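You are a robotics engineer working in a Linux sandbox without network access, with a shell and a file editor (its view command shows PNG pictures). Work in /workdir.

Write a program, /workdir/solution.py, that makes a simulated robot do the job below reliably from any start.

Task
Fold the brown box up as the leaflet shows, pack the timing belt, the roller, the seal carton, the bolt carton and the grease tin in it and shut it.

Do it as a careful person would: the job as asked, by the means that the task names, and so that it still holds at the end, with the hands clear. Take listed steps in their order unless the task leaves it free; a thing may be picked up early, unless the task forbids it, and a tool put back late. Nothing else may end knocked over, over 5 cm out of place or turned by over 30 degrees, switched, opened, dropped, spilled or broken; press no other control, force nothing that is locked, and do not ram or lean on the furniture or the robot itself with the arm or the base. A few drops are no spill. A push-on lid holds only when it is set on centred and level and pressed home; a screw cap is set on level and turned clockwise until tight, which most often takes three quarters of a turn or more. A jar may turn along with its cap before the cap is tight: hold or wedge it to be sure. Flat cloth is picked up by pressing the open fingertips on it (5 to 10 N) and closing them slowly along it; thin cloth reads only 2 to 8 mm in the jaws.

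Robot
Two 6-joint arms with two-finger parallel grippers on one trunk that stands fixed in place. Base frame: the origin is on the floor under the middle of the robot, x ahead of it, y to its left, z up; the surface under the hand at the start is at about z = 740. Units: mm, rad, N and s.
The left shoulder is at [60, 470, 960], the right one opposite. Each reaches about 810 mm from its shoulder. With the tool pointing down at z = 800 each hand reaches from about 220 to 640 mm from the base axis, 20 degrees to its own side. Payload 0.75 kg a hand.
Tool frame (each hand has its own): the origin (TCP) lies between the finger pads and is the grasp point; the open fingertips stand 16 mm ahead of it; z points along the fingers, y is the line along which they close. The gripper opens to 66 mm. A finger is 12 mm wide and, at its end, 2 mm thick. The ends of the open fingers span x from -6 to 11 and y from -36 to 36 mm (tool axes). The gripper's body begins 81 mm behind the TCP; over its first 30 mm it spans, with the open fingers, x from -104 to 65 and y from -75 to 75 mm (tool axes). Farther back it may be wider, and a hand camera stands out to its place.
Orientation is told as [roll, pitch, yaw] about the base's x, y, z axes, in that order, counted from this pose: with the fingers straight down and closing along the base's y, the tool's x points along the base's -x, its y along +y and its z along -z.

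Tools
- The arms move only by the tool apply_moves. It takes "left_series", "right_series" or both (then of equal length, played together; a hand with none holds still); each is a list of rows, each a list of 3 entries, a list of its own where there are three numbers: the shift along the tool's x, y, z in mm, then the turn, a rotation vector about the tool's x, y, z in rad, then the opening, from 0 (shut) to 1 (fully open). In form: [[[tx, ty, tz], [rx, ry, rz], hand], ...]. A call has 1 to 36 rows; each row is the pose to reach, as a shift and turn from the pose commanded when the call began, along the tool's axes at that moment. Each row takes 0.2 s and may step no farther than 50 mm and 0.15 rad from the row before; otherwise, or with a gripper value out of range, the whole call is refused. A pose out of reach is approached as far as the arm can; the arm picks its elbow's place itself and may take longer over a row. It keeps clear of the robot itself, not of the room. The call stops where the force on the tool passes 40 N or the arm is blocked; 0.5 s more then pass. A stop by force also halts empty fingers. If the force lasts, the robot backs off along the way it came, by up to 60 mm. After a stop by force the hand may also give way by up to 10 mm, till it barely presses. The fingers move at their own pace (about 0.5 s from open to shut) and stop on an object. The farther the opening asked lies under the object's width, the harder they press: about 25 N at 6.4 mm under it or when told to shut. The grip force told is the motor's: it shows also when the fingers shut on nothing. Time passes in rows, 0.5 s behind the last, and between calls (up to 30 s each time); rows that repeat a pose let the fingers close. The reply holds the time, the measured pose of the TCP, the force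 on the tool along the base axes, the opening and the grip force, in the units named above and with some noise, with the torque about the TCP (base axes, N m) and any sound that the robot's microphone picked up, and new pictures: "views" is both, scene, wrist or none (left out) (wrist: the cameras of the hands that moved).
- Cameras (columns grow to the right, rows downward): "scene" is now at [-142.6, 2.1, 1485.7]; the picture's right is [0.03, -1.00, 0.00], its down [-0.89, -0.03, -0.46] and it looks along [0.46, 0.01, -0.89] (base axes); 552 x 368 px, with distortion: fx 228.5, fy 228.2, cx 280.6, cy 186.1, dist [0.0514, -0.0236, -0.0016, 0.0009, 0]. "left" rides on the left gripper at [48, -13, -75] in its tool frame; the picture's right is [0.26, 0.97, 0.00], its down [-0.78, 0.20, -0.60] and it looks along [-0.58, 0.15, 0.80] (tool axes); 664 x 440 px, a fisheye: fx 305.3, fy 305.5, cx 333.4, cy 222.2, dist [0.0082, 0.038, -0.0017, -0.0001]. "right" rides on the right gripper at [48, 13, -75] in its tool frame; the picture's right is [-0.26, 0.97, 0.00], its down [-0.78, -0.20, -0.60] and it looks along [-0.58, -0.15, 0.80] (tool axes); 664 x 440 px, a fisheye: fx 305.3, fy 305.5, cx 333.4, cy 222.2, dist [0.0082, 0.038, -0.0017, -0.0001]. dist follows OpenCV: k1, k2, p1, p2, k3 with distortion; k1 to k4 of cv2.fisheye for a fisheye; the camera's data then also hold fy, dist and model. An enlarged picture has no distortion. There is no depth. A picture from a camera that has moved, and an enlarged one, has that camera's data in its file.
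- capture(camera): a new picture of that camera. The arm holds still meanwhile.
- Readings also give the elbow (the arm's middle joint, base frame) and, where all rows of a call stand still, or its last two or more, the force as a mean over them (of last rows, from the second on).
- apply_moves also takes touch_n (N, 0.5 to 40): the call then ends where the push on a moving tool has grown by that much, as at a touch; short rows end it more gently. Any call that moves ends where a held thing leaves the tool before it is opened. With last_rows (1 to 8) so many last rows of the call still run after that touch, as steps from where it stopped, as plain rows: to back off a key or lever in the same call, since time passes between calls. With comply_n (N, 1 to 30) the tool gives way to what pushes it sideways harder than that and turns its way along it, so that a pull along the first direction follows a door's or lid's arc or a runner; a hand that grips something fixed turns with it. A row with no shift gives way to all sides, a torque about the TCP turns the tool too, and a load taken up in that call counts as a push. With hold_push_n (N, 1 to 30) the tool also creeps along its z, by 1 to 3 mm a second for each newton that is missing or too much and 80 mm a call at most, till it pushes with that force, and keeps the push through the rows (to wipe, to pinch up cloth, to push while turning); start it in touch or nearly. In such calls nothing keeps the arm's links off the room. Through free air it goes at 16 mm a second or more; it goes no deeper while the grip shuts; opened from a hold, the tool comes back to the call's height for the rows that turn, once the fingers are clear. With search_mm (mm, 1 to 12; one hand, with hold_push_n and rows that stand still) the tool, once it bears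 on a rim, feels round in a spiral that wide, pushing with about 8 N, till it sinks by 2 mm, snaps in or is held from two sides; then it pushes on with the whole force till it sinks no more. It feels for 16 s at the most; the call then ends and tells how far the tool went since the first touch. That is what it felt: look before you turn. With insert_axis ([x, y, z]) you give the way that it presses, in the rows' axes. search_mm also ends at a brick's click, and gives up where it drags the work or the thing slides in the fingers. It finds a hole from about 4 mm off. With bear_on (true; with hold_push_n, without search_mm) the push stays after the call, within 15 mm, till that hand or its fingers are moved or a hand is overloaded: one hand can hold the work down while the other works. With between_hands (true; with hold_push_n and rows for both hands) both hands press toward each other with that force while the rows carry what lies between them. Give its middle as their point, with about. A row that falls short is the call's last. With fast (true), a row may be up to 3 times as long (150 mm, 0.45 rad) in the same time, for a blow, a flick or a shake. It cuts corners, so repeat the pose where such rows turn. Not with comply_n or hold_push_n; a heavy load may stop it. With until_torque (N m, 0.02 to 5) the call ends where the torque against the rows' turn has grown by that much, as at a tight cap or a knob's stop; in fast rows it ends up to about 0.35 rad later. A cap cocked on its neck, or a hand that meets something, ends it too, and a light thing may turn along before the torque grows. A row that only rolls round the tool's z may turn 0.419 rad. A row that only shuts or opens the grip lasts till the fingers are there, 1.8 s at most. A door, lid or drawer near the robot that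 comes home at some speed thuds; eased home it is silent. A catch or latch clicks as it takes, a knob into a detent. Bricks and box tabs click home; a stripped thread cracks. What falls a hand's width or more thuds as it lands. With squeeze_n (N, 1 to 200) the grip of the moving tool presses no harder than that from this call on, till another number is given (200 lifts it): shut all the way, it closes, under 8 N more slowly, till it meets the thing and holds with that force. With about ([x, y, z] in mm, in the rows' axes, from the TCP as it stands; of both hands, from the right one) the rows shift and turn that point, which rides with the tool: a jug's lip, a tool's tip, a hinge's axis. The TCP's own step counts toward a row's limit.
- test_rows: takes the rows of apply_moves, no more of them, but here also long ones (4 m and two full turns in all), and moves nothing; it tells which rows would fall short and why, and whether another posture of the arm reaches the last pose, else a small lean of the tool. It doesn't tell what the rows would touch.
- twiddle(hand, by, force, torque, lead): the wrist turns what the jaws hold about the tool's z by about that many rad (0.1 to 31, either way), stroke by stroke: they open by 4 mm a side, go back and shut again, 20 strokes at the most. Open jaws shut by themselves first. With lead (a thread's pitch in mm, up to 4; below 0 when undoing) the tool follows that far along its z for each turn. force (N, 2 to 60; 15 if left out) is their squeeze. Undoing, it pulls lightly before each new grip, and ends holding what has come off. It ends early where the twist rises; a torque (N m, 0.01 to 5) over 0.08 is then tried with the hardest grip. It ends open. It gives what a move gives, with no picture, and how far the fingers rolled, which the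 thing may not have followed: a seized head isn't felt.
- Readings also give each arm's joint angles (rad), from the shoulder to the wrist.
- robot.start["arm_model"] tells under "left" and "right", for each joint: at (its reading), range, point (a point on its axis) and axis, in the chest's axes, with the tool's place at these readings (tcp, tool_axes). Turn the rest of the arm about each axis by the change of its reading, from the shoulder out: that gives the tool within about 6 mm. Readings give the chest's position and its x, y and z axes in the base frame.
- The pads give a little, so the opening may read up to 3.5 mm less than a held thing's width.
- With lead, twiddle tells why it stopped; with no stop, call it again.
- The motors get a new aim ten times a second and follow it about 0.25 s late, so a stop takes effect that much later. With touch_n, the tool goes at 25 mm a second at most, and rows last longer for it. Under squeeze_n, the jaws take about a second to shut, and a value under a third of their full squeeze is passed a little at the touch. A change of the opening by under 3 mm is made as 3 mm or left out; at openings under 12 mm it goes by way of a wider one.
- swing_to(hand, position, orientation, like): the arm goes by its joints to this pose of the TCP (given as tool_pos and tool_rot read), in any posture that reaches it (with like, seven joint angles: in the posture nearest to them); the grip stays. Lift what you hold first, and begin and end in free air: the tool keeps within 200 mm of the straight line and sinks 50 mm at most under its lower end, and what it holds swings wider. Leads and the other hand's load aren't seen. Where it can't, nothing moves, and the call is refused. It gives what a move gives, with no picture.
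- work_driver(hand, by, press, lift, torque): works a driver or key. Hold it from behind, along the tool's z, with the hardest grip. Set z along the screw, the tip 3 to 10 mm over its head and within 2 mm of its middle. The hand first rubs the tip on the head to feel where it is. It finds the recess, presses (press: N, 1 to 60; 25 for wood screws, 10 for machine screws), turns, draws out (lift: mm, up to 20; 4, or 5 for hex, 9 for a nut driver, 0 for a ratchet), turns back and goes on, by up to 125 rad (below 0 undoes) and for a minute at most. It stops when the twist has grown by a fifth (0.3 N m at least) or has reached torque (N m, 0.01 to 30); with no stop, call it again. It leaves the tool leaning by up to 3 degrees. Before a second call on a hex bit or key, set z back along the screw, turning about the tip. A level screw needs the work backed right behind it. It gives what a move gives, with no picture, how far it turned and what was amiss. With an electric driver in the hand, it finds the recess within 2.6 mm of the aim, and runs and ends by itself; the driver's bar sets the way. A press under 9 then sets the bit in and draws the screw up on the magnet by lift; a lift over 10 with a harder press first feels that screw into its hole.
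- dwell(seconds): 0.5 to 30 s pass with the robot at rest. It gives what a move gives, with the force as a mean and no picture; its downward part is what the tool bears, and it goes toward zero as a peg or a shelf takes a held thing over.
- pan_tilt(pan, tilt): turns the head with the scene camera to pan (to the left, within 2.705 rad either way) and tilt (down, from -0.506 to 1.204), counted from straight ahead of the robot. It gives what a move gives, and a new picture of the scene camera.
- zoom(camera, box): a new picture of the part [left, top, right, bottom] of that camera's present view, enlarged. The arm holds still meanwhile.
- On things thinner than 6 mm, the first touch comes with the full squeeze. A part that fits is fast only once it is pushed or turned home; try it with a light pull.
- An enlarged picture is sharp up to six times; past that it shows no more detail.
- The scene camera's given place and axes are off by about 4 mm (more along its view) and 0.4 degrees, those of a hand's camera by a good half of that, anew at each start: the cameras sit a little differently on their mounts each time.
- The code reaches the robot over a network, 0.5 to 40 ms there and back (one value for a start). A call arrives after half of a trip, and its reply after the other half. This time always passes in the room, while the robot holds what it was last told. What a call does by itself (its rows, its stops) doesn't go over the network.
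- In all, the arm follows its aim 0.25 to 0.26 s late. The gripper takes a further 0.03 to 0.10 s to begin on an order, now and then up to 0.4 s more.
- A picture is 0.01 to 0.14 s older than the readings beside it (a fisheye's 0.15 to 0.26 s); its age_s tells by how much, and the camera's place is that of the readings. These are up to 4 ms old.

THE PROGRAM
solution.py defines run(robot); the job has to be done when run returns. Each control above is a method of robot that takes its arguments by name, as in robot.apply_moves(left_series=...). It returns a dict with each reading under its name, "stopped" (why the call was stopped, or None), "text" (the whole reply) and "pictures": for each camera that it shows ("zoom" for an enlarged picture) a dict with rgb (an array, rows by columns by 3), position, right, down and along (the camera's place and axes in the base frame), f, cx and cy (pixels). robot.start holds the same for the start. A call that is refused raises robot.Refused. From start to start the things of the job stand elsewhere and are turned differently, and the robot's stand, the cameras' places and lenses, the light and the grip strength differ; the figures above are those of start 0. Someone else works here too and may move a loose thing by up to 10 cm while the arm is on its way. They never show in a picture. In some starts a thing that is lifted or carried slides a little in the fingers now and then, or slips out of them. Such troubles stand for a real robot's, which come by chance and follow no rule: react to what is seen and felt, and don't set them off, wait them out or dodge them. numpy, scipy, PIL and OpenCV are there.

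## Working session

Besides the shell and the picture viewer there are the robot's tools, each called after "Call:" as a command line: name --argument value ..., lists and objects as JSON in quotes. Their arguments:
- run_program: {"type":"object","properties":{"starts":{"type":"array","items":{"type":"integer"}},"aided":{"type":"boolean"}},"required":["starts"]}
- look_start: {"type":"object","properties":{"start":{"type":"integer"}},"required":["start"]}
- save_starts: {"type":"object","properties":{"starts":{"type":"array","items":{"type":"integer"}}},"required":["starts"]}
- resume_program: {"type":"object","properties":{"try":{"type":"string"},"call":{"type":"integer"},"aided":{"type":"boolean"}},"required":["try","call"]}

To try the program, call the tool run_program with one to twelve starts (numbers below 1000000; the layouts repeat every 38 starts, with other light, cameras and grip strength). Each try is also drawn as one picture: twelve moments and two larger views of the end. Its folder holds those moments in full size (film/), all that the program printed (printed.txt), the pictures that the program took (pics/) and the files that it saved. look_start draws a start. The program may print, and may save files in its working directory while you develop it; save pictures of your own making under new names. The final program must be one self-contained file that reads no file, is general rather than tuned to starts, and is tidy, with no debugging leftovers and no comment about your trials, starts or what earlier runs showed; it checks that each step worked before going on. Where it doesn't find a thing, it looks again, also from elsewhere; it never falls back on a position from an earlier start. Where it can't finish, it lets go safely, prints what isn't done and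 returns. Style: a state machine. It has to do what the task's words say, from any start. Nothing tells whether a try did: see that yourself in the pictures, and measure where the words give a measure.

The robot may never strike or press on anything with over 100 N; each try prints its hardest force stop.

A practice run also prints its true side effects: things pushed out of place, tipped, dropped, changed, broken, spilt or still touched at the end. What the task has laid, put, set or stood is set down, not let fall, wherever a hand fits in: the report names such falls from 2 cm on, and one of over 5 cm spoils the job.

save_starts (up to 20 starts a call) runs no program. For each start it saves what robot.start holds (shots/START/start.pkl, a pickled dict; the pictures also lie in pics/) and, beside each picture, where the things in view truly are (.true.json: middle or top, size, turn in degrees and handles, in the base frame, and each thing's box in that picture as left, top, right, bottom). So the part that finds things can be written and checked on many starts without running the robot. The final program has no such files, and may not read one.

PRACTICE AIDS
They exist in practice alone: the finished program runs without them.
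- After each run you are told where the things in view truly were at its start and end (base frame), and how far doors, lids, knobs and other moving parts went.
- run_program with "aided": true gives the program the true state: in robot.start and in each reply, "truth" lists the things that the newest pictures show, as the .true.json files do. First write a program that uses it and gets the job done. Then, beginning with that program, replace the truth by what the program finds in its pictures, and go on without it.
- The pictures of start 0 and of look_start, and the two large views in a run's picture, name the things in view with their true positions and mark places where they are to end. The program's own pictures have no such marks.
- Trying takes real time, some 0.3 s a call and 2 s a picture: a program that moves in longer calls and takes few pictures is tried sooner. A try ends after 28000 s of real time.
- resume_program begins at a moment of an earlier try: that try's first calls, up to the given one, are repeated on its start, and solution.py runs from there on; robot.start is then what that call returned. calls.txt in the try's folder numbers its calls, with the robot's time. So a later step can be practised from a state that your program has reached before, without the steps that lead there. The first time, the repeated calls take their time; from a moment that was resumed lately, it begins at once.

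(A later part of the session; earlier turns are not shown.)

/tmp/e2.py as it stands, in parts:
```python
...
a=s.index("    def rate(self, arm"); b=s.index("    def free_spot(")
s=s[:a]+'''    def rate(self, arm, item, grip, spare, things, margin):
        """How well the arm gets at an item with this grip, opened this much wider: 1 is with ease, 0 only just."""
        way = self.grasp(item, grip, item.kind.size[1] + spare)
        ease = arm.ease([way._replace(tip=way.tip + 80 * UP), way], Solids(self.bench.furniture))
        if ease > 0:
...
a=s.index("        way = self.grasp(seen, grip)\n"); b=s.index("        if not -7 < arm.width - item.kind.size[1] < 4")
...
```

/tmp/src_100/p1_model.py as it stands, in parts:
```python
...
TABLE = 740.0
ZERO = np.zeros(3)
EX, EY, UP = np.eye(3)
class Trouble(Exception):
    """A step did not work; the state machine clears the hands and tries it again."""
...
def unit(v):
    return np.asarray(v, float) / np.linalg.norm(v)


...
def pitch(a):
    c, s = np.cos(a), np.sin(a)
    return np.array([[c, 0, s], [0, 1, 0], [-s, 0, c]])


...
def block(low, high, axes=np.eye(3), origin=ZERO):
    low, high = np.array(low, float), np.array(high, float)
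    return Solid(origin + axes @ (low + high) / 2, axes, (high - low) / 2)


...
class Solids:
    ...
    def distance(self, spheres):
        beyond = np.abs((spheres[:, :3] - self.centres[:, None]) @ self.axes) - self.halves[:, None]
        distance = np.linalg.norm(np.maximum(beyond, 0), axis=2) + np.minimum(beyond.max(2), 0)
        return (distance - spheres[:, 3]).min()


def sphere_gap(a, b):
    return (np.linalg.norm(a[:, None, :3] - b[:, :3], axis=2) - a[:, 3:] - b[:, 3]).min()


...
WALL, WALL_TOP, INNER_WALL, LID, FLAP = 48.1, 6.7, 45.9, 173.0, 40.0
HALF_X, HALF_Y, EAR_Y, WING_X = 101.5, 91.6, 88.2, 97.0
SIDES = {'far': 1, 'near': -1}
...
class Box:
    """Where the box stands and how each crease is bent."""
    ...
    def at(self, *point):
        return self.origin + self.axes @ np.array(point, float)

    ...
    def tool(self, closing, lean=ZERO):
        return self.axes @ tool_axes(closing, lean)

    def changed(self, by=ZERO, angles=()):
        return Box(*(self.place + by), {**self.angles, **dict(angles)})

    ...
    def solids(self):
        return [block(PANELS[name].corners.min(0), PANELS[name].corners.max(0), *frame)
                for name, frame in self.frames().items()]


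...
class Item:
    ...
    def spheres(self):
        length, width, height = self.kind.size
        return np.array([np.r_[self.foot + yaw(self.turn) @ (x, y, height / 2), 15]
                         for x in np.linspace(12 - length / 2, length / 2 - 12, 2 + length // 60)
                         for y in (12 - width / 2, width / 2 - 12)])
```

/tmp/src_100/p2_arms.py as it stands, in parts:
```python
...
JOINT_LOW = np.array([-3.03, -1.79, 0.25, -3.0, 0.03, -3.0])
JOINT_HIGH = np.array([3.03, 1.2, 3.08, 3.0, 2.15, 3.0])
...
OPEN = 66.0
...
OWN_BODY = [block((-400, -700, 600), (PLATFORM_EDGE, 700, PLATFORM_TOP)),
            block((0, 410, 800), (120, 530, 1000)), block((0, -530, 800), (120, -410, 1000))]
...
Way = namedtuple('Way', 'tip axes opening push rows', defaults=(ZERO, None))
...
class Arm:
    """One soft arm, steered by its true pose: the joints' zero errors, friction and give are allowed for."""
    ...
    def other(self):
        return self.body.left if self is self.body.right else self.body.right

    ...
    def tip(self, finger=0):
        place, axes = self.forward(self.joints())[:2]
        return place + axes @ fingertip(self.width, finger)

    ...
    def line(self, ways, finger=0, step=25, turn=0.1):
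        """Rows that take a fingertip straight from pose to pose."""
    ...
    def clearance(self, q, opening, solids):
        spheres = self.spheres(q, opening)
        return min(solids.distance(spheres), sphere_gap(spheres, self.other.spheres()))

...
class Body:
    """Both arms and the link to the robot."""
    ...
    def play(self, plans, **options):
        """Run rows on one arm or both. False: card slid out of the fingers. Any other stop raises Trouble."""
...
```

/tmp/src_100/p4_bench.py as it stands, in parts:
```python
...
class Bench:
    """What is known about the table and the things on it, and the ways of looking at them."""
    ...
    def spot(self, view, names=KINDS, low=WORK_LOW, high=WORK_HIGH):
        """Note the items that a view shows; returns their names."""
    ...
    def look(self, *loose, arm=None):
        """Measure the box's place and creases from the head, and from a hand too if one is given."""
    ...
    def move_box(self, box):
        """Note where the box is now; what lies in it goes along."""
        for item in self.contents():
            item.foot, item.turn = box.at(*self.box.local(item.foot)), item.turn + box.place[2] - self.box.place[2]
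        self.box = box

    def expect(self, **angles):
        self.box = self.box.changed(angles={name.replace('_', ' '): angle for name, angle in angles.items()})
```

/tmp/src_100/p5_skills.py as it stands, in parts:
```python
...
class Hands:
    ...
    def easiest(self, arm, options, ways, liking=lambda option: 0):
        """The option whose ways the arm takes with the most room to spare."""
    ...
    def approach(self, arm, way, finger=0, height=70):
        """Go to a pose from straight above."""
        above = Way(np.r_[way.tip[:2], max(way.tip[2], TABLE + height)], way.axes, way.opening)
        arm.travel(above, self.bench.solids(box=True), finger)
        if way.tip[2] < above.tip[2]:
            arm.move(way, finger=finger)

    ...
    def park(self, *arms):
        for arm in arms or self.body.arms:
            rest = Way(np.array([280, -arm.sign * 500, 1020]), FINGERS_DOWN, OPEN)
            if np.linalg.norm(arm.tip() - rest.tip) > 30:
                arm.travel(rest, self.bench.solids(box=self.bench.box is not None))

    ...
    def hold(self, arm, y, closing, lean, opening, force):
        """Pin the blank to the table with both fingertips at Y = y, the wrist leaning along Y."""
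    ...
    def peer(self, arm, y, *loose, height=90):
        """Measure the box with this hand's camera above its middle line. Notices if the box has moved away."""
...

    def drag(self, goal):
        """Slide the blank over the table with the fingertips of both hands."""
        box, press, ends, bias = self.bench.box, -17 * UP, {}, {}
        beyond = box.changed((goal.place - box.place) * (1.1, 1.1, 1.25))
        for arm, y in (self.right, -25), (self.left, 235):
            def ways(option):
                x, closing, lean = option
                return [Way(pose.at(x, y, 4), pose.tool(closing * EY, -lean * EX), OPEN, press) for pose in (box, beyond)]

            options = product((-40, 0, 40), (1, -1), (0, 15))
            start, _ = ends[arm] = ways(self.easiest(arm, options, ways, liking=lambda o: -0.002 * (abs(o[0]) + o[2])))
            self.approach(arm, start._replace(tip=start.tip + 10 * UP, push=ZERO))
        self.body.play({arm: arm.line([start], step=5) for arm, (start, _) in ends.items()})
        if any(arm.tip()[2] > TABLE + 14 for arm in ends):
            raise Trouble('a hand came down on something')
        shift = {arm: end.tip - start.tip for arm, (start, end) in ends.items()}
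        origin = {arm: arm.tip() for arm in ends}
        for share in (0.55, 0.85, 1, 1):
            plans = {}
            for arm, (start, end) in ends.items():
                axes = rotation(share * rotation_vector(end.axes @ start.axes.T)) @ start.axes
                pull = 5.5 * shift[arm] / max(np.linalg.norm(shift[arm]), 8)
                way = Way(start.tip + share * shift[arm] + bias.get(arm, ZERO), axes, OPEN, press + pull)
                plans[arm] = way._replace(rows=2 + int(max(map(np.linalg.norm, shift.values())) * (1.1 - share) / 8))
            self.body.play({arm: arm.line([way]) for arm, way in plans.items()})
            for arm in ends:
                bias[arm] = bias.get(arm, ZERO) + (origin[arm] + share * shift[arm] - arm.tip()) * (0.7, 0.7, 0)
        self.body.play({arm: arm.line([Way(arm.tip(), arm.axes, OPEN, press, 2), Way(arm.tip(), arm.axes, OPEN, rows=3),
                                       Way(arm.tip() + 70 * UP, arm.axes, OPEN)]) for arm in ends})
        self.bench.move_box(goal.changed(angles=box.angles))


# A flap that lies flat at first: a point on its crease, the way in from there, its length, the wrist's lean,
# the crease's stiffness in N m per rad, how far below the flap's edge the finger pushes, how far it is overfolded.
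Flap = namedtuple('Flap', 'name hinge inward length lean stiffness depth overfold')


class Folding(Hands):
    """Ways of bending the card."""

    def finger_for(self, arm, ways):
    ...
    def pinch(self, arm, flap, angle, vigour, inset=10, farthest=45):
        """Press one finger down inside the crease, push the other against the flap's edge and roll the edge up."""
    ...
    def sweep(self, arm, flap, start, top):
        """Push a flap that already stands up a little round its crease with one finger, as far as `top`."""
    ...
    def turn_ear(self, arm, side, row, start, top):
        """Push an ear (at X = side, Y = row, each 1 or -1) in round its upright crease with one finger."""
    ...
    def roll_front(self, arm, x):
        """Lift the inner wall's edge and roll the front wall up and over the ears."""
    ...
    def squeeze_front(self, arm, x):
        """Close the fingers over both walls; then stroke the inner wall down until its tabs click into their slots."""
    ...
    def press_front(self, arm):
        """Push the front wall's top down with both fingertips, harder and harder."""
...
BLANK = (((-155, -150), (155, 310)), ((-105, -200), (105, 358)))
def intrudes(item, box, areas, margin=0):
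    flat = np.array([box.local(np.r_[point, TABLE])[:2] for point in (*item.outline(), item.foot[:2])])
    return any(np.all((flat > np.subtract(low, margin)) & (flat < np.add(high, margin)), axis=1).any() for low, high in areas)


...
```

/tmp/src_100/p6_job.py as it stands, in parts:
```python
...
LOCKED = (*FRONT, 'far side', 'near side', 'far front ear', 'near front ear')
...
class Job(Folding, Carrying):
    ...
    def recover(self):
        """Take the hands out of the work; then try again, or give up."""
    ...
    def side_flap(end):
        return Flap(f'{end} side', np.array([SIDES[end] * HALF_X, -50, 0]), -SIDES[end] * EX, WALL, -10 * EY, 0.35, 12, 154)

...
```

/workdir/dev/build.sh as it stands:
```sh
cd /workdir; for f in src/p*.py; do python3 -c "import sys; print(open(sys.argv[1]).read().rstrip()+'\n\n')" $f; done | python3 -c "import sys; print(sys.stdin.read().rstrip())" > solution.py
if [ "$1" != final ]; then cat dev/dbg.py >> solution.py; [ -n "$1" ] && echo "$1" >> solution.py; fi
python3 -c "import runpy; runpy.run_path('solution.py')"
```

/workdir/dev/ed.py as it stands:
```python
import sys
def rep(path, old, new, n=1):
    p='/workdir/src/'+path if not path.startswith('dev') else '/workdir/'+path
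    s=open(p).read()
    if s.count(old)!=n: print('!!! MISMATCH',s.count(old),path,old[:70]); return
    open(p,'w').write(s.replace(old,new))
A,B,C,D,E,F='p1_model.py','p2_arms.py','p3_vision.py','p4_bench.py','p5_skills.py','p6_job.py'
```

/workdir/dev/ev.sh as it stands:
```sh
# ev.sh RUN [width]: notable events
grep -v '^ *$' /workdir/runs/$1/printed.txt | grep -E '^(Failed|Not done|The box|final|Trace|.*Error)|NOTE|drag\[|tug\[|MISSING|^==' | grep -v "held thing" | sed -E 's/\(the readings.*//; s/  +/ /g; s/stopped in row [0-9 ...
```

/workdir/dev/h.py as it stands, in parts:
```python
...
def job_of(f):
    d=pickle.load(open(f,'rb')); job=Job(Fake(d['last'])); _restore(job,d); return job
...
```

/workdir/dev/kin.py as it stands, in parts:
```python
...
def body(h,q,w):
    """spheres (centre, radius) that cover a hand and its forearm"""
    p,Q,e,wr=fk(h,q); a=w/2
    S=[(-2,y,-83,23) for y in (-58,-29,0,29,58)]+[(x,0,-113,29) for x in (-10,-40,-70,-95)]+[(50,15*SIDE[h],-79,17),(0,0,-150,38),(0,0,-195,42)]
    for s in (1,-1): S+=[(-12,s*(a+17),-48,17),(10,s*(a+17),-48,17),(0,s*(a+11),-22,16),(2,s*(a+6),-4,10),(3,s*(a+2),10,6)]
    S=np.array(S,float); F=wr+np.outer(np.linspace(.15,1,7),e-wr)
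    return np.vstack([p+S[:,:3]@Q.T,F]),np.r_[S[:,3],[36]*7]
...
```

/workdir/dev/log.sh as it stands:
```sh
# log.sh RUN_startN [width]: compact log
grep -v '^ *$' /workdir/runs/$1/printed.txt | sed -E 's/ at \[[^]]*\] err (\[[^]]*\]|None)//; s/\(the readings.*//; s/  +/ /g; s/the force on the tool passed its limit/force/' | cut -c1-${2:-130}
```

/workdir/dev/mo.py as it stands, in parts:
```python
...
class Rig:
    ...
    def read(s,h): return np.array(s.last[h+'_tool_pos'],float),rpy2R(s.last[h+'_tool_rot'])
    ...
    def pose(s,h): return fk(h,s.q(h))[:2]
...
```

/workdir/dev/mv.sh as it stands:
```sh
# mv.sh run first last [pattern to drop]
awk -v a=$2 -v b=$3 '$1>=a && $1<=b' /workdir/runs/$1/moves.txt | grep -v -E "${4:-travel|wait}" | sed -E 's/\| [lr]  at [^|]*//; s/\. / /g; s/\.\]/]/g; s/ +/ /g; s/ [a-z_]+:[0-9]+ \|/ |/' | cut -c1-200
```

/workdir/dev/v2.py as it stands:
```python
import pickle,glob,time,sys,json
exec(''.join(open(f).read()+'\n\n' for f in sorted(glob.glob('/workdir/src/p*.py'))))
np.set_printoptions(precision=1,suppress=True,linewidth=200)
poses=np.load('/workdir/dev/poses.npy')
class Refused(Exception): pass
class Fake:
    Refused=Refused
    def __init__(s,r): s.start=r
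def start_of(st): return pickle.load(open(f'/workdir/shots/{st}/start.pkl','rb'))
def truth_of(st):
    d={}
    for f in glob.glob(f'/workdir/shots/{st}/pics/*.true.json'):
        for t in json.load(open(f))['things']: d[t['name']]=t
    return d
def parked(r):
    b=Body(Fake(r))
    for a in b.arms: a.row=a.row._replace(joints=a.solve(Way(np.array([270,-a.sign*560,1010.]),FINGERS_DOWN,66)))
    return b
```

```bash
cd /workdir; cat > /tmp/e.py <<'EOF'
exec(open('/workdir/dev/ed.py').read())
s = open('src/'+E).read()
i = s.index("    def drag(self, goal):"); j = s.index("# A flap that lies flat at first")
new = '''    def drag(self, goal):
        """Slide the blank over the table with the fingertips of both hands, pulling harder until they are there."""
        box, press, holds = self.bench.box, -15 * UP, {}
        for arm, y in (self.right, -25), (self.left, 235):
            def way(pose, option):
                x, closing, lean = option
                return Way(pose.at(x, y, 4), pose.tool(closing * EY, -lean * EX), OPEN, press)

            option = self.easiest(arm, product((-40, 0, 40), (1, -1), (0, 15)), lambda o: [way(box, o), way(goal, o)],
                                  liking=lambda o: -0.002 * (abs(o[0]) + o[2]))
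            holds[arm] = [way(box.changed(share * (goal.place - box.place)), option) for share in np.linspace(0, 1, 5)]
            self.approach(arm, holds[arm][0]._replace(tip=holds[arm][0].tip + 10 * UP, push=ZERO))
        self.body.play({arm: arm.line(ways[:1], step=5) for arm, ways in holds.items()})
        if any(arm.tip()[2] > TABLE + 14 for arm in holds):
            raise Trouble('a hand came down on something')
        tips = np.array([[way.tip for way in ways] for ways in holds.values()])
        shifts = tips[:, -1] - tips[:, 0]
        targets = shifts + [arm.tip() for arm in holds]
        pulls = np.stack([sliding_pulls(box.changed(share * (goal.place - box.place)), goal.place - box.place, hands)
                          for share, hands in zip(np.linspace(0, 1, 5), tips.swapaxes(0, 1))], 1)
        rows, first = 2 + int(np.linalg.norm(shifts, axis=1).max() / 40), 0
        for friction in np.arange(0.5, 1.05, 0.08):
            self.body.play({arm: arm.line([way._replace(push=press - friction * press[2] * pull, rows=rows)
                                           for way, pull in zip(ways[first:], pulls[n, first:])])
                            for n, (arm, ways) in enumerate(holds.items())})
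            rows, first = 2, -1
            if ((targets - [arm.tip() for arm in holds]) * shifts).sum() < 1.5 * np.linalg.norm(shifts, axis=1).sum():
                break
        self.body.play({arm: arm.line([Way(arm.tip(), arm.axes, OPEN, press, 2), Way(arm.tip(), arm.axes, OPEN, rows=3),
                                       Way(arm.tip() + 70 * UP, arm.axes, OPEN)]) for arm in holds})
        self.bench.move_box(goal.changed(angles=box.angles))


def sliding_pulls(box, motion, hands):
    """The pulls at two hands that keep the blank sliding this way, where each hand's press brings 1 N of friction."""
    feet = np.array([box.at(x, y, 0) for x in (-HALF_X, HALF_X) for y in (-HALF_Y, HALF_Y, 140, 310)])
    forces = np.array([unit(np.r_[motion[:2], 0] + np.cross(motion[2] * UP, foot - box.origin)) / 4 for foot in feet])
    span = hands[1] - hands[0]
    couple = np.cross(np.cross(feet - hands.mean(0), forces).sum(0) * UP, span) / (span @ span)
    return forces.sum(0) / 2 + np.array([-couple, couple])


'''
open('src/'+E,'w').write(s[:i]+new+s[j:])
EOF
python3 /tmp/e.py; cat > dev/x5.py <<'EOF'
def EXP(job):
    b = job.bench
    job.park(); b.spot(b.look())
    for goal in [(402,-60,0), (394,-60,0.06), (402,-60,0), (402,-60,0.06), (402,-60,0), (410,-60,0), (396,-60,0), (370,-15,0), (402,-60,0), (350,-60,0), (402,-60,0.09)]:
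        g = Box(*goal, b.box.angles); before = b.box.place.copy()
        if any(intrudes(i, g, BLANK) for i in b.items.values()): print('skip', goal); continue
        try: job.drag(g)
        except Trouble as t: print('TROUBLE', t); job.recover()
        job.park(); b.look()
        print('RESULT from', before*(1,1,57.3), 'want', (goal-before)*(1,1,57.3), 'miss', (b.box.place-goal)*(1,1,57.3))
EOF
sh dev/build.sh "exec(open('/workdir/dev/x5.py').read())"; grep -n "BLANK\|ELBOW_ROOM" src/p5_skills.py | head; grep -n "^== " runs/100_start19/printed.txt | head; sed -n 88,94p runs/100_start19/calls.txt
```

```text
449:ELBOW_ROOM = (((-178, -215), (178, 330)), ((-110, 0), (110, 385)), ((0, -350), (90, 0)))
450:BLANK = (((-155, -150), (155, 310)), ((-105, -200), (105, 358)))
520:                and not any(intrudes(item, box, BLANK, 12) for box in boxes)
521:                and not intrudes(item, boxes[-1], ELBOW_ROOM, 25))
1:== survey the table @call 1 t=1
3:== calibrate the arms @call 8 t=13
7:== raise the far side @call 57 t=108
19:== raise the far side @call 103 t=192
23:== raise the far side @call 115 t=220
27:== raise the far side @call 127 t=249
43:== raise the near side @call 245 t=490
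50:== fold the near back ear in @call 311 t=603
54:== fold the near front ear in @call 340 t=661
58:== fold the far back ear in @call 369 t=716
88 155.2 s apply_moves
89 156.6 s apply_moves
90 159.7 s apply_moves
91 163.1 s apply_moves
92 163.1 s zoom
93 167.9 s apply_moves
94 169.0 s apply_moves
```

Call:
resume_program --try "100_start19" --call 103 --aided true

```text
start 19: the program ran to its end; ended at 499 s after 111 calls; force stops 1, the hardest at 40 N; side effects: none; picture: runs/101_start19/film.png
truly, at the start (base frame, mm): brown box middle [328.0, -68.0, 741.0], turned 25.0 degrees; timing belt middle [494.0, -430.0, 753.0], turned -20.0 degrees; brown box inside top [327.0, -67.0, 743.0], turned 25.0 degrees; roller middle [358.0, -466.0, 753.0], turned -18.0 degrees; seal carton middle [400.0, 382.0, 751.0], turned 116.0 degrees; bolt carton middle [617.0, 185.0, 752.0], turned -31.0 degrees; grease tin middle [496.0, 230.0, 752.0], turned 154.0 degrees; brown box front wall middle [377.0, -173.0, 741.0], turned to -0.0 degrees (shut 90.0, open 0.0); brown box right back ear middle [393.0, 89.0, 741.0], turned to 0.0 degrees (shut 90.0, open 0.0); brown box wall top middle [388.0, -198.0, 741.0], turned to -0.0 degrees (shut 90.0, open 0.0); brown box inner wall middle [400.0, -222.0, 741.0], turned to -0.0 degrees (shut 90.0, open 0.0); brown box right lid wing middle [336.0, 189.0, 741.0], turned to 0.0 degrees (shut 90.0, open 0.0); brown box back wall middle [279.0, 37.0, 741.0], turned to -0.0 degrees (shut 90.0, open 0.0); brown box lid middle [232.0, 137.0, 741.0], turned to -0.0 degrees (shut 90.0, open 0.0); brown box right front ear middle [491.0, -122.0, 741.0], turned to -0.0 degrees (shut 90.0, open 0.0); brown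 box left front ear middle [264.0, -228.0, 741.0], turned to -0.0 degrees (shut 90.0, open 0.0)
truly, at the end (base frame, mm): brown box middle [397.0, -63.0, 741.0], turned 4.0 degrees; timing belt middle [499.0, -463.0, 753.0], turned 179.0 degrees; brown box inside top [397.0, -61.0, 743.0], turned 4.0 degrees; roller middle [358.0, -466.0, 753.0], turned -18.0 degrees; seal carton middle [400.0, 382.0, 751.0], turned 116.0 degrees; bolt carton middle [617.0, 185.0, 752.0], turned -31.0 degrees; grease tin middle [501.0, 385.0, 752.0], turned 154.0 degrees; vice jaw middle [183.0, -830.0, 950.0], slid to -0.0 (shut 0.0, open 80.0); scrap tray middle [425.0, 660.0, 753.0], turned -90.0 degrees; brown box lid flap middle [374.0, 269.0, 742.0], turned to 0.5 degrees (shut 90.0, open 0.0); brown box inner wall middle [409.0, -232.0, 742.0], turned to 0.0 degrees (shut 90.0, open 0.0); brown box left front ear middle [280.0, -188.0, 742.0], turned to 0.0 degrees (shut 90.0, open 0.0); brown box wall top middle [407.0, -205.0, 742.0], turned to 0.0 degrees (shut 90.0, open 0.0); brown box left lid wing middle [266.0, 158.0, 742.0], turned to 0.4 degrees (shut 90.0, open 0.0)
truly, parts that move: brown box front wall turns from 90 (shut) to 0 (open) degrees: -0 at the start, -0 to 0.2 on the way, 0 at the end; brown box right back ear turns from 90 (shut) to 0 (open) degrees: 0 at the start, 0 to 0.3 on the way, 0.3 at the end; brown box wall top turns from 90 (shut) to 0 (open) degrees: -0 at the start, -0 to -0 on the way, 0 at the end; brown box inner wall turns from 90 (shut) to 0 (open) degrees: -0 at the start, -0 to -0 on the way, 0 at the end; brown box right lid wing turns from 90 (shut) to 0 (open) degrees: 0 at the start, 0 to 0.4 on the way, 0.4 at the end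; brown box back wall turns from 90 (shut) to 0 (open) degrees: -0 at the start, -0 to -0 on the way, -0 at the end; brown box lid turns from 90 (shut) to 0 (open) degrees: -0 at the start, -0 to -0 on the way, 0 at the end; brown box right front ear turns from 90 (shut) to 0 (open) degrees: -0 at the start, -0 to -0 on the way, 0 at the end
```

```bash
cd /workdir; grep -E "RESULT|TROUB|skip|NOTE" runs/101_start19/printed.txt; sh dev/mv.sh 101_start19 100 200 'travel|wait|approach' | head -50
```

```text
RESULT from [340.1 -66.9  25.2] want [ 61.9   6.9 -25.2] miss [-10.8   6.1   5.9]
RESULT from [391.2 -53.9   5.9] want [ 2.8 -6.1 -2.4] miss [ 1.9  1.  -0.1]
RESULT from [395.9 -59.    3.4] want [ 6.1 -1.  -3.4] miss [0.2 1.6 0.6]
RESULT from [402.2 -58.4   0.6] want [-0.2 -1.6  2.8] miss [ 0.2  1.4 -2.3]
RESULT from [402.2 -58.6   1.2] want [-0.2 -1.4 -1.2] miss [1.9 1.5 0.1]
RESULT from [403.9 -58.5   0.1] want [ 6.1 -1.5 -0.1] miss [ 1.6 -0.6 -0.4]
RESULT from [411.6 -60.6  -0.4] want [-15.6   0.6   0.4] miss [2.4 0.5 0.2]
RESULT from [398.4 -59.5   0.2] want [-28.4  44.5  -0.2] miss [ 8.8 -8.4  0.5]
RESULT from [378.8 -23.4   0.5] want [ 23.2 -36.6  -0.5] miss [4.9 3.5 0.5]
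RESULT from [406.9 -56.5   0.5] want [-56.9  -3.5  -0.5] miss [11.6  1.2  1.1]
RESULT from [361.6 -58.8   1.1] want [40.4 -1.2  4. ] miss [-0.7  0.5 -0.7]
109 drag:1180 EXP:7 | l* at [276 163 4] err [-3 2.9 -1 ] push [ 0 0 -15] F [-3 4 20] w 64.7/66 g 0 | r* at [351 -90 4] err [-2 -1.5 -0.5] push [ 0 0 -15] F [-2 -2 21] w 65.5/66 g 0 # 
110 drag:1190 EXP:7 | l* at [442 175 4] err [ 3.8 8.3 -1.8] push [ 11 -0 -15] F [-10 4 15] w 65.5/66 g 0 | r* at [402 -85 4] err [-7.9 4.7 -0.6] push [ 2 1 -15] F [-5 -1 16] w 65.9/66 g 0 # 
111 drag:1196 EXP:7 | l* at [446 183 72] err [-1.1 1.1 -4 ] push [0 0 0] F [ 0 -1 -3] w 65.5/66 g 0 | r* at [394 -80 73] err [-0.4 0.2 -2.1] push [0 0 0] F [ 1 1 -2] w 65.9/66 g 0 # 
119 drag:1180 EXP:7 | l* at [367 180 4] err [-4.7 1.8 -1.4] push [ 0 0 -15] F [-5 4 20] w 65.1/66 g 0 | r* at [394 -79 4] err [-2.4 -1.3 -0.6] push [ 0 0 -15] F [-2 -4 20] w 65.5/66 g 0 # 
120 drag:1190 EXP:7 | l* at [380 175 4] err [ 1.2 1.9 -1.3] push [ 9 -4 -15] F [-7 2 11] w 65.9/66 g 1 | r* at [395 -85 4] err [-0.7 -1.8 -0.6] push [ -1 -4 -15] F [4 7 9] w 65.5/66 g 0 # 
121 drag:1196 EXP:7 | l* at [381 177 73] err [-1.3 0.9 -1.4] push [0 0 0] F [ 0 0 -2] w 65.5/66 g 0 | r* at [395 -87 73] err [-0.4 -0.3 -2.9] push [0 0 0] F [ 1 0 -2] w 65.9/66 g 0 # 
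129 drag:1180 EXP:7 | l* at [382 176 4] err [-4.1 3 -1.6] push [ 0 0 -15] F [-4 5 20] w 65.1/66 g 0 | r* at [397 -84 4] err [-3.1 -0.8 -0.6] push [ 0 0 -15] F [-3 -4 22] w 65.5/66 g 0 # 
130 drag:1190 EXP:7 | l* at [402 175 4] err [ 3.3 6.1 -1.7] push [ 11 -0 -15] F [-10 1 12] w 65.5/66 g 0 | r* at [402 -85 4] err [-2.7 1.2 -0.5] push [ -0 -0 -15] F [-3 -3 16] w 65.5/66 g 0 # 
131 drag:1196 EXP:7 | l* at [405 181 72] err [-2.2 1.9 -2.6] push [0 0 0] F [ 1 -0 -3] w 65.5/66 g 0 | r* at [399 -84 74] err [-1.3 0 -1.6] push [0 0 0] F [ 0 0 -2] w 65.9/66 g 0 # 
139 drag:1180 EXP:7 | l* at [400 177 4] err [-4.6 2.5 -1.5] push [ 0 0 -15] F [-3 3 21] w 64.7/66 g 0 | r* at [402 -83 4] err [-2.5 -1.3 -0.6] push [ 0 0 -15] F [-3 -5 22] w 65.5/66 g 0 # 
140 drag:1190 EXP:7 | l* at [388 175 4] err [-4.1 0.7 -1.4] push [-12 -2 -15] F [11 2 11] w 65.1/66 g 0 | r* at [403 -85 4] err [-3.1 0.1 -0.4] push [ 5 -1 -15] F [-4 4 18] w 65.9/66 g 0 # 
141 drag:1196 EXP:7 | l* at [384 175 73] err [-2 0.9 -3.7] push [0 0 0] F [-0 0 -2] w 65.5/66 g 0 | r* at [400 -85 74] err [-2.4 -0.3 -2.7] push [0 0 0] F [ 1 -0 -2] w 65.9/66 g 0 # 
149 drag:1180 EXP:7 | l* at [397 176 4] err [-4.7 1.7 -1.7] push [ 0 0 -15] F [-2 4 19] w 65.1/66 g 0 | r* at [403 -84 4] err [-2.5 -2.6 -0.4] push [ 0 0 -15] F [-2 -6 20] w 65.1/66 g 0 # 
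150 drag:1190 EXP:7 | l* at [402 175 4] err [ 0.3 2.9 -1.6] push [ 11 -2 -15] F [-12 4 15] w 65.5/66 g 0 | r* at [402 -85 4] err [-1.3 -1.7 -0.6] push [ -5 -2 -15] F [ 6 2 14] w 65.5/66 g 0 # 
151 drag:1196 EXP:7 | l* at [402 178 72] err [-1.1 1.8 -1.6] push [0 0 0] F [-0 0 -2] w 65.5/66 g 0 | r* at [401 -87 73] err [-0.3 -1.2 -1.9] push [0 0 0] F [-0 0 -2] w 65.9/66 g 0 # 
159 drag:1180 EXP:7 | l* at [404 177 4] err [-4.4 2.3 -1.6] push [ 0 0 -15] F [-4 5 21] w 64.7/66 g 0 | r* at [404 -83 4] err [-2.4 -0.8 -0.7] push [ 0 0 -15] F [-4 -3 21] w 65.1/66 g 0 # 
160 drag:1190 EXP:7 | l* at [410 175 4] err [-0.3 1.4 -1.7] push [ 8 -2 -15] F [-9 3 13] w 65.1/66 g 0 | r* at [410 -85 4] err [ 0.1 -2.2 -0.6] push [ 7 -2 -15] F [-10 -2 18] w 65.9/66 g 0 # 
161 drag:1196 EXP:7 | l* at [410 176 72] err [-1 2.2 -2.8] push [0 0 0] F [-1 -1 -3] w 65.5/66 g 0 | r* at [410 -87 73] err [-1.7 -0.7 -3.6] push [0 0 0] F [ 1 1 -3] w 65.9/66 g 0 # 
169 drag:1180 EXP:7 | l* at [413 174 4] err [-5 -0.1 -1.8] push [ 0 0 -15] F [-2 3 19] w 65.1/66 g 0 | r* at [411 -86 4] err [-2.7 -0.9 -0.6] push [ 0 0 -15] F [-2 -2 23] w 65.1/66 g 0 # 
170 drag:1190 EXP:7 | l* at [396 175 4] err [-5.4 -0.2 -1 ] push [ -8 0 -15] F [6 0 9] w 65.5/66 g 0 | r* at [396 -85 4] err [-3.1 -0.2 -0.3] push [ -7 0 -15] F [ 7 0 12] w 65.9/66 g 0 # 
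171 drag:1196 EXP:7 | l* at [391 175 73] err [-1.9 0.7 -1.2] push [0 0 0] F [ 0 0 -3] w 65.5/66 g 0 | r* at [393 -85 74] err [-0.3 0.4 -3.1] push [0 0 0] F [-0 0 -2] w 65.9/66 g 0 # 
179 drag:1180 EXP:7 | l* at [397 175 4] err [-5.3 2.9 -1.5] push [ 0 0 -15] F [-3 4 20] w 64.7/66 g 0 | r* at [399 -85 4] err [-3.8 -2.1 -0.6] push [ 0 0 -15] F [-4 -4 19] w 65.1/66 g 0 # 
180 drag:1190 EXP:7 | l* at [370 220 4] err [-3 3.6 -1.6] push [ -4 6 -15] F [ 4 -5 9] w 65.9/66 g 1 | r* at [370 -40 4] err [-0.8 -0.1 -0.6] push [ -4 6 -15] F [ 1 -9 17] w 65.5/66 g 0 # 
181 drag:1196 EXP:7 | l* at [367 224 72] err [-1.8 1.5 -0.3] push [0 0 0] F [-0 1 -2] w 65.5/66 g 0 | r* at [369 -40 73] err [-1.7 -0.3 -1.8] push [0 0 0] F [-0 1 -2] w 65.9/66 g 0 # 
189 drag:1180 EXP:7 | l* at [377 212 4] err [-6.6 1.9 -1.6] push [ 0 0 -15] F [-2 2 17] w 65.1/66 g 0 | r* at [379 -48 4] err [-2.2 -1.7 -0.4] push [ 0 0 -15] F [-2 -4 21] w 64.7/66 g 0 # 
190 drag:1190 EXP:7 | l* at [402 175 4] err [-1.9 -0.2 -1.5] push [ 5 -6 -15] F [-6 6 14] w 65.9/66 g 1 | r* at [402 -85 4] err [ 5.1 -6.4 -0.4] push [ 4 -6 -15] F [2 7 5] w 65.9/66 g 0 # 
191 drag:1196 EXP:7 | l* at [400 175 73] err [-1.9 1.5 -1.7] push [0 0 0] F [ 0 -1 -2] w 65.5/66 g 0 | r* at [407 -91 74] err [-0.2 -0.4 -2.1] push [0 0 0] F [-0 -1 -3] w 65.9/66 g 0 # 
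199 drag:1180 EXP:7 | l* at [405 179 4] err [-5.2 1.9 -1.8] push [ 0 0 -15] F [-3 4 20] w 65.1/66 g 0 | r* at [407 -81 4] err [-2 -2.9 -0.6] push [ 0 0 -15] F [-3 -5 21] w 65.1/66 g 0 # 
200 drag:1190 EXP:7 | l* at [350 175 4] err [-5.4 0.3 -1 ] push [ -8 -0 -15] F [ 6 -0 9] w 65.5/66 g 0 | r* at [350 -85 4] err [-1.5 -0.3 -0.6] push [ -7 -0 -15] F [ 8 2 11] w 65.9/66 g 0 # 
```

```bash
cd /workdir; cat dev/h.py; sh dev/ev.sh 100_start12 200; sh dev/log.sh 100_start12 | sed -n 1,40p
```

```text
exec(open('/workdir/dev/v2.py').read())
from PIL import Image
_d=open('/workdir/dev/dbg.py').read()
_N=[0]; _SEEN={}
exec(_d[_d.index('def _restore'):_d.index('_attempt0 =')])
def job_of(f):
    d=pickle.load(open(f,'rb')); job=Job(Fake(d['last'])); _restore(job,d); return job
def pic(run,n):
    f=glob.glob(f'/workdir/runs/{run}*/pics/{n}_*.png')[0]
    d=json.load(open(f[:-3]+'json')); d['rgb']=np.array(Image.open(f).convert('RGB')); return d
def zview(job,run,n): return View(pic(run,n),job.bench.errors['scene'],job.body.arms)
def load_look(run,k):
    d=pickle.load(open(glob.glob(f'/workdir/runs/{run}*/look{k:03d}.pkl')[0],'rb')); views=[]
    for x in d['views']:
        v=View.__new__(View); v.__dict__.update(x); v.rgb=cv2.imdecode(x['rgb'],1); v.free=np.float32(cv2.imdecode(x['free'],0))
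        v.arm=None if x['name']=='scene' else type('A',(),dict(sign=1 if x['name']=='right' else -1,name=x['name']))()
        v.colours=cv2.GaussianBlur(v.rgb.astype(np.float32),(0,0),0.6); v.colours/=v.table_colour(); views.append(v)
    d['views']=views; d['box']=Box(*d['got'][0],d['got'][1]); d['before']=Box(*d['place'],d['angles']); return d
def overlay(v,box,size=(660,440)):
    im=cv2.resize(v.rgb,None,fx=2,fy=2,interpolation=cv2.INTER_CUBIC)
    if box:
        for c in box.corners():
            for p in v.pixels(c): 
                if np.abs(p).max()<2000: cv2.circle(im,tuple(np.int32(p*2+.5).tolist()),2,(0,255,0),-1)
    return cv2.resize(im,size,interpolation=cv2.INTER_AREA)
def wview(f):
    d=json.load(open(f[:-3]+'json')); rgb=np.array(Image.open(f).convert('RGB')); v=View.__new__(View); name='right' if 'right' in f else 'left'
    v.arm=type('A',(),dict(sign=1 if name=='right' else -1,name=name))(); v.name=name; v.rgb=rgb
    v.focal=np.array([d['f'],d['fy']]); v.centre=np.array([d['cx'],d['cy']]); v.lens=d['dist']; v.place=np.array(d['position']); v.axes=np.column_stack([d['right'],d['down'],d['along']])
    free=np.zeros(rgb.shape[:2],np.float32); cv2.circle(free, tuple(v.centre.astype(int).tolist()), int(1.05 * v.focal[0]), 1, -1)
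    for finger in OWN_FINGERS: cv2.fillPoly(free, [np.int32(finger * v.focal * (v.arm.sign, 1) + v.centre)], 0)
    v.free=free; v.colours=cv2.GaussianBlur(rgb.astype(np.float32),(0,0),0.6); v.colours/=v.table_colour(); return v
== raise the far side @57 t=100:
 drag[85] [402. -60. 0.]
Failed to raise the far side: a pose is out of the right hand's reach.
== raise the far side @102 t=195:
Failed to raise the far side: a pose is out of the right hand's reach.
== raise the far side @117 t=232:
Failed to raise the far side: a pose is out of the right hand's reach.
== raise the far side @131 t=270:
Failed to raise the far side: a pose is out of the right hand's reach.
== raise the far side @145 t=306:
Failed to raise the far side: a pose is out of the right hand's reach.
== raise the far side @159 t=343:
Failed to raise the far side: a pose is out of the right hand's reach.
== raise the far side @173 t=380:
Failed to raise the far side: a pose is out of the right hand's reach.
Not done: raise the far side, raise the near side, fold the near back ear in, fold the near front ear in, fold the far back ear in, fold the far front ear in, bend the inner wall, lock the front wall,
final 
== survey the table @call 1 t=1
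 map_table[7] (array([684., 46.]), [np.float64(-620.0)], [np.float64(744.0)], {'timi': [593.0, -370.0], 'roll': [382.0, -357.0], '
== calibrate the arms @call 8 t=11
 look0[9] s q=1.00
 look1[52] s q=1.00
 map_table[56] (array([684., 50.]), [np.float64(-620.0)], [np.float64(748.0)], {'timi': [591.0, -363.0], 'roll': [381.0, -350.0], 
== raise the far side @call 57 t=100
 look2[58] s q=1.00
 spot s roller [ 380.7 -349.9 740. ] [ 3.7 2.1 -9. ]
 plan[59] ('roller', np.float64(0.95), 'right', (90, 0), array([ 340., -400., 740.]))
 spot r roller [ 381. -350.7 740. ] [ 4. 1.3 -9. ]
 look3[75] s q=1.00
 drag[85] [402. -60. 0.]
 look4[88] s q=1.00
 look5[95] r q=1.00 fs=-0/0 ffe=0/0 fbe=-0/0
Failed to raise the far side: a pose is out of the right hand's reach.
== raise the far side @call 102 t=195
 look6[103] s q=0.99
 look7[110] r q=1.00 fs=-0/0 ffe=0/0 fbe=-0/0
Failed to raise the far side: a pose is out of the right hand's reach.
== raise the far side @call 117 t=232
 look8[118] s q=0.99
 look9[125] r q=0.99 fs=0/0 ffe=0/0 fbe=0/0
Failed to raise the far side: a pose is out of the right hand's reach.
== raise the far side @call 131 t=270
 look10[132] s q=0.99
 look11[139] r q=0.99 fs=-0/0 ffe=0/0 fbe=0/0
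Failed to raise the far side: a pose is out of the right hand's reach.
== raise the far side @call 145 t=306
 look12[146] s q=0.99
 look13[153] r q=1.00 fs=-0/0 ffe=0/0 fbe=0/0
Failed to raise the far side: a pose is out of the right hand's reach.
== raise the far side @call 159 t=343
 look14[160] s q=0.99
 look15[167] r q=0.99 fs=-0/0 ffe=0/0 fbe=0/0
Failed to raise the far side: a pose is out of the right hand's reach.
== raise the far side @call 173 t=380
 look16[174] s q=0.99
 look17[181] r q=0.99 fs=-0/0 ffe=-0/0 fbe=0/0
Failed to raise the far side: a pose is out of the right hand's reach.
```

```bash
cd /workdir; cat dev/v2.py | head -30; ls runs/100_start12/st_*.pkl | head -3; cat > dev/dry.py <<'EOF'
exec(open('/workdir/dev/h.py').read())
import copy
STAT = {}
def _play(s, plans, **o):
    for arm, rows in plans.items():
        sol = JOB.bench.solids()
        for r in rows[::2] + rows[-1:]:
            q = r.joints
            lim = min(*(q - JOINT_LOW), *(JOINT_HIGH - q)); c = arm.clearance(q, r.opening, sol)
            STAT['lim'] = min(STAT.get('lim', 9), lim); STAT['clear'] = min(STAT.get('clear', 999), c)
            if r.order is not None: STAT['olim'] = min(STAT.get('olim', 9), min(*(r.order - JOINT_LOW), *(JOINT_HIGH - r.order)))
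        arm.row = rows[-1]
    return True
Body.play = _play
Arm.joints = lambda s: s.row.joints if hasattr(s, 'row') else np.zeros(6)
Arm.width = property(lambda s: getattr(s, 'forced', None) or (s.row.opening if hasattr(s, 'row') else 66))
Arm.force = property(lambda s: -s.row.push * 1.6)
Bench.look = lambda s, *a, **k: None
def fresh(x, y, turn, foot=684, middle=50, **angles):
    global JOB
    JOB = job = job_of(sorted(glob.glob('/workdir/runs/100_start12/st_*.pkl'), key=lambda f: float(f.split('st_')[1].split('_')[0]))[2])
    b = job.bench; b.items = {}; b.leaflet = np.array([foot, middle])
    b.furniture = [*OWN_BODY, block((0, -215, 0), (60, 215, 310), pitch(np.radians(26)), np.array([foot, middle, TABLE])),
        block((foot + 40, middle - 215, TABLE), (foot + 300, middle + 215, TABLE + 80)), block((foot + 260, -1500, 0), (1500, 1500, 2000)), block((0, -1500, 0), (1500, -620, 970))]
    b.box = Box(x, y, turn); b.expect(**angles); STAT.clear()
    return job
def trial(f, *a, **k):
    job = fresh(*a, **k)
    try: f(job)
    except Trouble as t:
        import traceback
        return 'X:' + '/'.join(fr.name for fr in traceback.extract_tb(t.__traceback__)[2:4])[:14]
    return f"{STAT['lim']:.2f},{STAT['clear']:.0f}"
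def side(end):
    def f(j):
        j.hold(j.left, 55, EX, 40, OPEN, 26); fl = j.side_flap(end)
        j.peer(j.right, -80); j.pinch(j.right, fl, 0, 10); j.peer(j.right, -80); j.pinch(j.right, fl, 18, 16); j.peer(j.right, -80); j.sweep(j.right, fl, 26, 158)
    return f
def table(f, xs, foot=684, variants=((-60, 0), (-75, 0.05), (-75, -0.05), (-45, 0.05), (-45, -0.05)), **angles):
    for x in xs: print(x, *[f'{trial(f, x, y, t, foot, **angles):>17}' for y, t in variants], flush=True)
EOF
cat > /tmp/t.py <<'EOF'
exec(open('/workdir/dev/dry.py').read())
table(side('far'), range(345, 416, 10))
EOF
time python3 /tmp/t.py
```

```text
import pickle,glob,time,sys,json
exec(''.join(open(f).read()+'\n\n' for f in sorted(glob.glob('/workdir/src/p*.py'))))
np.set_printoptions(precision=1,suppress=True,linewidth=200)
poses=np.load('/workdir/dev/poses.npy')
class Refused(Exception): pass
class Fake:
    Refused=Refused
    def __init__(s,r): s.start=r
def start_of(st): return pickle.load(open(f'/workdir/shots/{st}/start.pkl','rb'))
def truth_of(st):
    d={}
    for f in glob.glob(f'/workdir/shots/{st}/pics/*.true.json'):
        for t in json.load(open(f))['things']: d[t['name']]=t
    return d
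def parked(r):
    b=Body(Fake(r))
    for a in b.arms: a.row=a.row._replace(joints=a.solve(Way(np.array([270,-a.sign*560,1010.]),FINGERS_DOWN,66)))
    return b
runs/100_start12/st_0.8_334.pkl
runs/100_start12/st_11.4_281.pkl
runs/100_start12/st_195.2_277.pkl
345            0.28,3            0.27,3            0.33,3            0.22,3            0.28,3
355            0.25,3            0.26,3            0.31,3            0.18,3            0.25,3
365            0.22,3            0.22,3            0.28,3            0.14,3            0.21,3
375            0.18,3            0.19,3            0.25,3            0.10,3            0.18,3
385            0.14,3            0.15,3            0.22,3            0.05,3            0.14,3
395            0.10,3            0.11,3            0.18,3  X:pinch/approach            0.10,3
405            0.05,3            0.05,3            0.14,3  X:pinch/approach            0.04,3
415  X:pinch/approach  X:pinch/approach            0.09,3  X:pinch/finger_f  X:pinch/approach
real	0m4.708s
user	0m4.830s
sys	0m0.072s
```

```bash
cd /workdir; cat >> dev/dry.py <<'EOF'
def ear(end, row):
    def f(j):
        arm, y = (j.right, -1) if row == 'front' else (j.left, 1)
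        if row == 'front': j.hold(j.left, 55, EX, 40, OPEN, 26)
        else: j.hold(j.right, -20, -EX, -25, 30, 26)
        j.peer(arm, 115 * y); j.turn_ear(arm, SIDES[end], y, 0, 152 + 3 * y)
    return f
def inner(j):
    flap = Flap('inner wall', np.array([-15, -143, 0]), EY, 49.3, ZERO, 0, 0, 0)
    j.peer(j.right, -160); j.pinch(j.right, flap, 0, 5, inset=9, farthest=40)
def front(j):
    j.hold(j.left, 45, EX, 40, 8, 26); j.peer(j.right, -110)
    for end in SIDES: j.peer(j.right, -80); j.sweep(j.right, j.side_flap(end), 84, 96)
    j.peer(j.right, -140); j.roll_front(j.right, 45); j.bench.expect(**dict.fromkeys(LOCKED, 90)); j.squeeze_front(j.right, 45); j.peer(j.right, -110); j.press_front(j.right)
def front2(j):
    j.hold(j.left, 45, EX, 40, 8, 26); j.peer(j.right, -110)
    j.peer(j.right, -140); j.roll_front(j.right, 45); j.bench.expect(**dict.fromkeys(LOCKED, 90)); j.squeeze_front(j.right, 45); j.peer(j.right, -110); j.press_front(j.right)
def wing(end):
    def f(j):
        j.hold(j.right, 168, EX, -36, 20, 24)
        fl = Flap(f'{end} wing', np.array([SIDES[end] * WING_X, 272, 0]), -SIDES[end] * EX, 40, 4 * EY, 0.28, 10, 155)
        j.peer(j.left, 290); j.pinch(j.left, fl, 0, 10); j.peer(j.left, 290); j.pinch(j.left, fl, 18, 16); j.peer(j.left, 290); j.sweep(j.left, fl, 26, 160)
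    return f
def flap(j):
    j.hold(j.right, 168, EX, -36, 20, 24); fl = Flap('flap', np.array([0, 312.7, 0]), -EY, FLAP, ZERO, 0.3, 10, 96)
    j.peer(j.left, 320); j.pinch(j.left, fl, 0, 10); j.peer(j.left, 320); j.sweep(j.left, fl, 26, 100)
SID = dict(far_side=88, near_side=88); EARS = dict(SID, far_front_ear=80, near_front_ear=80, far_back_ear=80, near_back_ear=80)
LOCK = dict(EARS, front_wall=90, wall_top=90, inner_wall=90)
EOF
cat > /tmp/t.py <<'EOF'
exec(open('/workdir/dev/dry.py').read())
print('near side'); table(side('near'), range(392, 416, 10), far_side=88)
for end in ('near','far'):
    for row in ('back','front'):
        print(end,row); table(ear(end,row), (378, 395, 412) if end=='near' else (345, 378, 395, 412), **SID)
print('inner'); table(inner, (345, 378, 395, 412), **EARS)
print('front'); table(front, (345, 378, 395, 412), wall_top=10, inner_wall=8, **EARS)
print('front2'); table(front2, (345, 378, 395, 412), wall_top=10, inner_wall=8, **EARS)
print('far wing'); table(wing('far'), (345, 378, 395, 412), **LOCK)
print('near wing'); table(wing('near'), (393, 402, 412), **LOCK)
print('flap'); table(flap, (345, 378, 395, 412), **LOCK)
EOF
time python3 /tmp/t.py
```

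```text
near side
392            0.34,5            0.36,8            0.32,4            0.30,8            0.27,4
402           0.32,12           0.34,15           0.33,10           0.28,15           0.30,10
412           0.30,21           0.32,22           0.31,18           0.26,22           0.29,18
near back
378           0.33,22           0.30,22           0.38,22           0.29,22           0.37,22
395           0.36,22           0.33,22           0.41,22           0.32,22           0.40,22
412           0.40,22           0.36,22           0.38,22           0.35,22           0.43,22
near front
378           0.36,24           0.40,24           0.33,23           0.39,25           0.31,24
395           0.38,23           0.37,23           0.34,22           0.42,24           0.33,23
412           0.35,22           0.34,22           0.31,21           0.40,23           0.36,22
far back
345           0.38,22           0.36,22           0.32,22           0.42,22           0.39,22
378           0.31,21           0.29,21           0.25,21           0.36,22           0.32,21
395           0.27,21           0.25,21           0.20,21           0.33,22           0.28,21
412           0.22,21           0.21,21           0.15,21           0.28,21           0.23,21
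far front
345           0.42,26           0.37,26           0.42,25           0.38,28           0.43,26
378           0.41,24           0.40,24           0.37,23           0.43,25           0.42,24
395           0.38,23           0.37,23           0.34,22           0.42,24           0.39,23
412           0.35,22           0.34,22           0.31,21           0.40,23           0.36,22
inner
345           0.44,27           0.30,28           0.47,28           0.39,27           0.41,26
378           0.37,24           0.26,25           0.42,25           0.34,24           0.36,24
395           0.35,23           0.25,24           0.39,23           0.32,23           0.34,23
412           0.33,22           0.23,23           0.36,23           0.30,22           0.30,22
front
345           0.42,18           0.37,21           0.40,15           0.38,21           0.41,15
378           0.39,23           0.38,23           0.35,22           0.38,23           0.40,23
395           0.37,22           0.35,22           0.32,22           0.33,23           0.37,23
412           0.33,22           0.32,22           0.29,21           0.27,22           0.32,22
front2
345           0.42,26           0.37,26           0.40,24           0.38,26           0.46,26
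378           0.39,23           0.38,23           0.35,22           0.40,23           0.40,23
395           0.37,22           0.35,22           0.32,22           0.36,23           0.38,23
412           0.33,22           0.32,22           0.29,21           0.32,22           0.34,22
far wing
345          0.24,-14          0.28,-14          0.28,-14          0.20,-14          0.19,-14
378          0.18,-14          0.22,-14          0.22,-14          0.13,-14          0.12,-14
395          0.14,-14          0.19,-14          0.18,-14          0.09,-14          0.08,-14
412          0.09,-14          0.15,-14  X:pinch/finger_f          0.03,-14          0.02,-14
near wing
393           0.14,13            0.19,5           0.18,23            0.09,5           0.08,22
402           0.12,20           0.17,10           0.16,22           0.07,10           0.05,22
412           0.09,22           0.15,17           0.14,22           0.03,17           0.02,21
flap
345            0.24,0            0.28,0            0.23,0            0.20,0            0.15,0
378            0.18,0            0.22,0            0.20,0            0.13,0            0.12,0
395            0.14,0            0.19,0            0.18,0            0.09,0            0.08,0
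412            0.09,0            0.15,0            0.14,0            0.03,0            0.02,0
real	0m19.004s
user	0m19.047s
sys	0m0.156s
```

```bash
cd /workdir; cat > /tmp/t.py <<'EOF'
exec(open('/workdir/dev/dry.py').read())
import traceback
_p=Body.play
def play(s, plans, **o):
    out=[]
    for arm, rows in plans.items():
        sol=JOB.bench.solids()
        c=min((sol.distance(arm.spheres(r.joints,r.opening)),i) for i,r in enumerate(rows)); h=min((sphere_gap(arm.spheres(r.joints,r.opening), arm.other.spheres()),i) for i,r in enumerate(rows))
        lim=min((min(*(r.joints-JOINT_LOW),*(JOINT_HIGH-r.joints)), int(np.argmin(np.minimum(r.joints-JOINT_LOW,JOINT_HIGH-r.joints)))) for r in rows)
        fr=[f for f in traceback.extract_stack() if f.name not in('move','play','travel')][-1]
        if c[0]<10 or h[0]<10 or lim[0]<0.15:
            r=rows[h[1]]; a,b=arm.spheres(r.joints,r.opening), arm.other.spheres(); d=np.linalg.norm(a[:, None, :3] - b[:, :3], axis=2) - a[:, 3:] - b[:, 3]
            print(arm.name, fr.name, fr.lineno, 'solid %.0f'%c[0], 'hands %.0f row %d/%d'%(*h,len(rows)), np.unravel_index(d.argmin(), d.shape), 'lim %.2f j%d'%lim)
    return _p(s,plans,**o)
Body.play=play
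print(trial(wing('far'), 400,-60,0, **LOCK)); print(trial(flap, 400,-60,0, **LOCK)); print(trial(side('far'), 380,-60,0))
EOF
time python3 /tmp/t.py
```

```text
right approach 1122 solid 23 hands 382 row 0/3 (np.int64(19), np.int64(7)) lim 0.14 j1
right bear 540 solid 25 hands 398 row 0/6 (np.int64(19), np.int64(8)) lim 0.12 j1
right bear 542 solid 25 hands 401 row 0/1 (np.int64(19), np.int64(8)) lim 0.12 j1
left pinch 1265 solid 30 hands -14 row 10/11 (np.int64(18), np.int64(19)) lim 0.29 j4
left pinch 1267 solid 33 hands -13 row 0/5 (np.int64(18), np.int64(19)) lim 0.36 j4
left pinch 1269 solid 33 hands -0 row 0/8 (np.int64(18), np.int64(19)) lim 0.30 j4
left pinch 1265 solid 30 hands -13 row 10/11 (np.int64(18), np.int64(19)) lim 0.28 j4
left pinch 1267 solid 33 hands -12 row 0/6 (np.int64(18), np.int64(19)) lim 0.34 j4
left pinch 1269 solid 32 hands 2 row 0/8 (np.int64(18), np.int64(19)) lim 0.29 j4
0.12,-14
right approach 1122 solid 23 hands 382 row 0/3 (np.int64(19), np.int64(7)) lim 0.14 j1
right bear 540 solid 25 hands 398 row 0/6 (np.int64(19), np.int64(8)) lim 0.12 j1
right bear 542 solid 25 hands 401 row 0/1 (np.int64(19), np.int64(8)) lim 0.12 j1
left pinch 1265 solid 22 hands 0 row 10/11 (np.int64(21), np.int64(19)) lim 0.35 j1
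left pinch 1267 solid 22 hands 2 row 0/5 (np.int64(21), np.int64(19)) lim 0.36 j1
0.12,0
right pinch 1265 solid 23 hands 4 row 9/11 (np.int64(18), np.int64(18)) lim 0.29 j1
right pinch 1267 solid 27 hands 3 row 3/4 (np.int64(18), np.int64(18)) lim 0.39 j4
right pinch 1269 solid 25 hands 4 row 0/8 (np.int64(18), np.int64(18)) lim 0.34 j4
right pinch 1265 solid 23 hands 4 row 9/11 (np.int64(18), np.int64(18)) lim 0.28 j1
right pinch 1267 solid 27 hands 3 row 4/5 (np.int64(18), np.int64(18)) lim 0.36 j4
right pinch 1269 solid 25 hands 5 row 0/8 (np.int64(18), np.int64(18)) lim 0.33 j4
0.16,3
real	0m0.787s
user	0m0.963s
sys	0m0.024s
```

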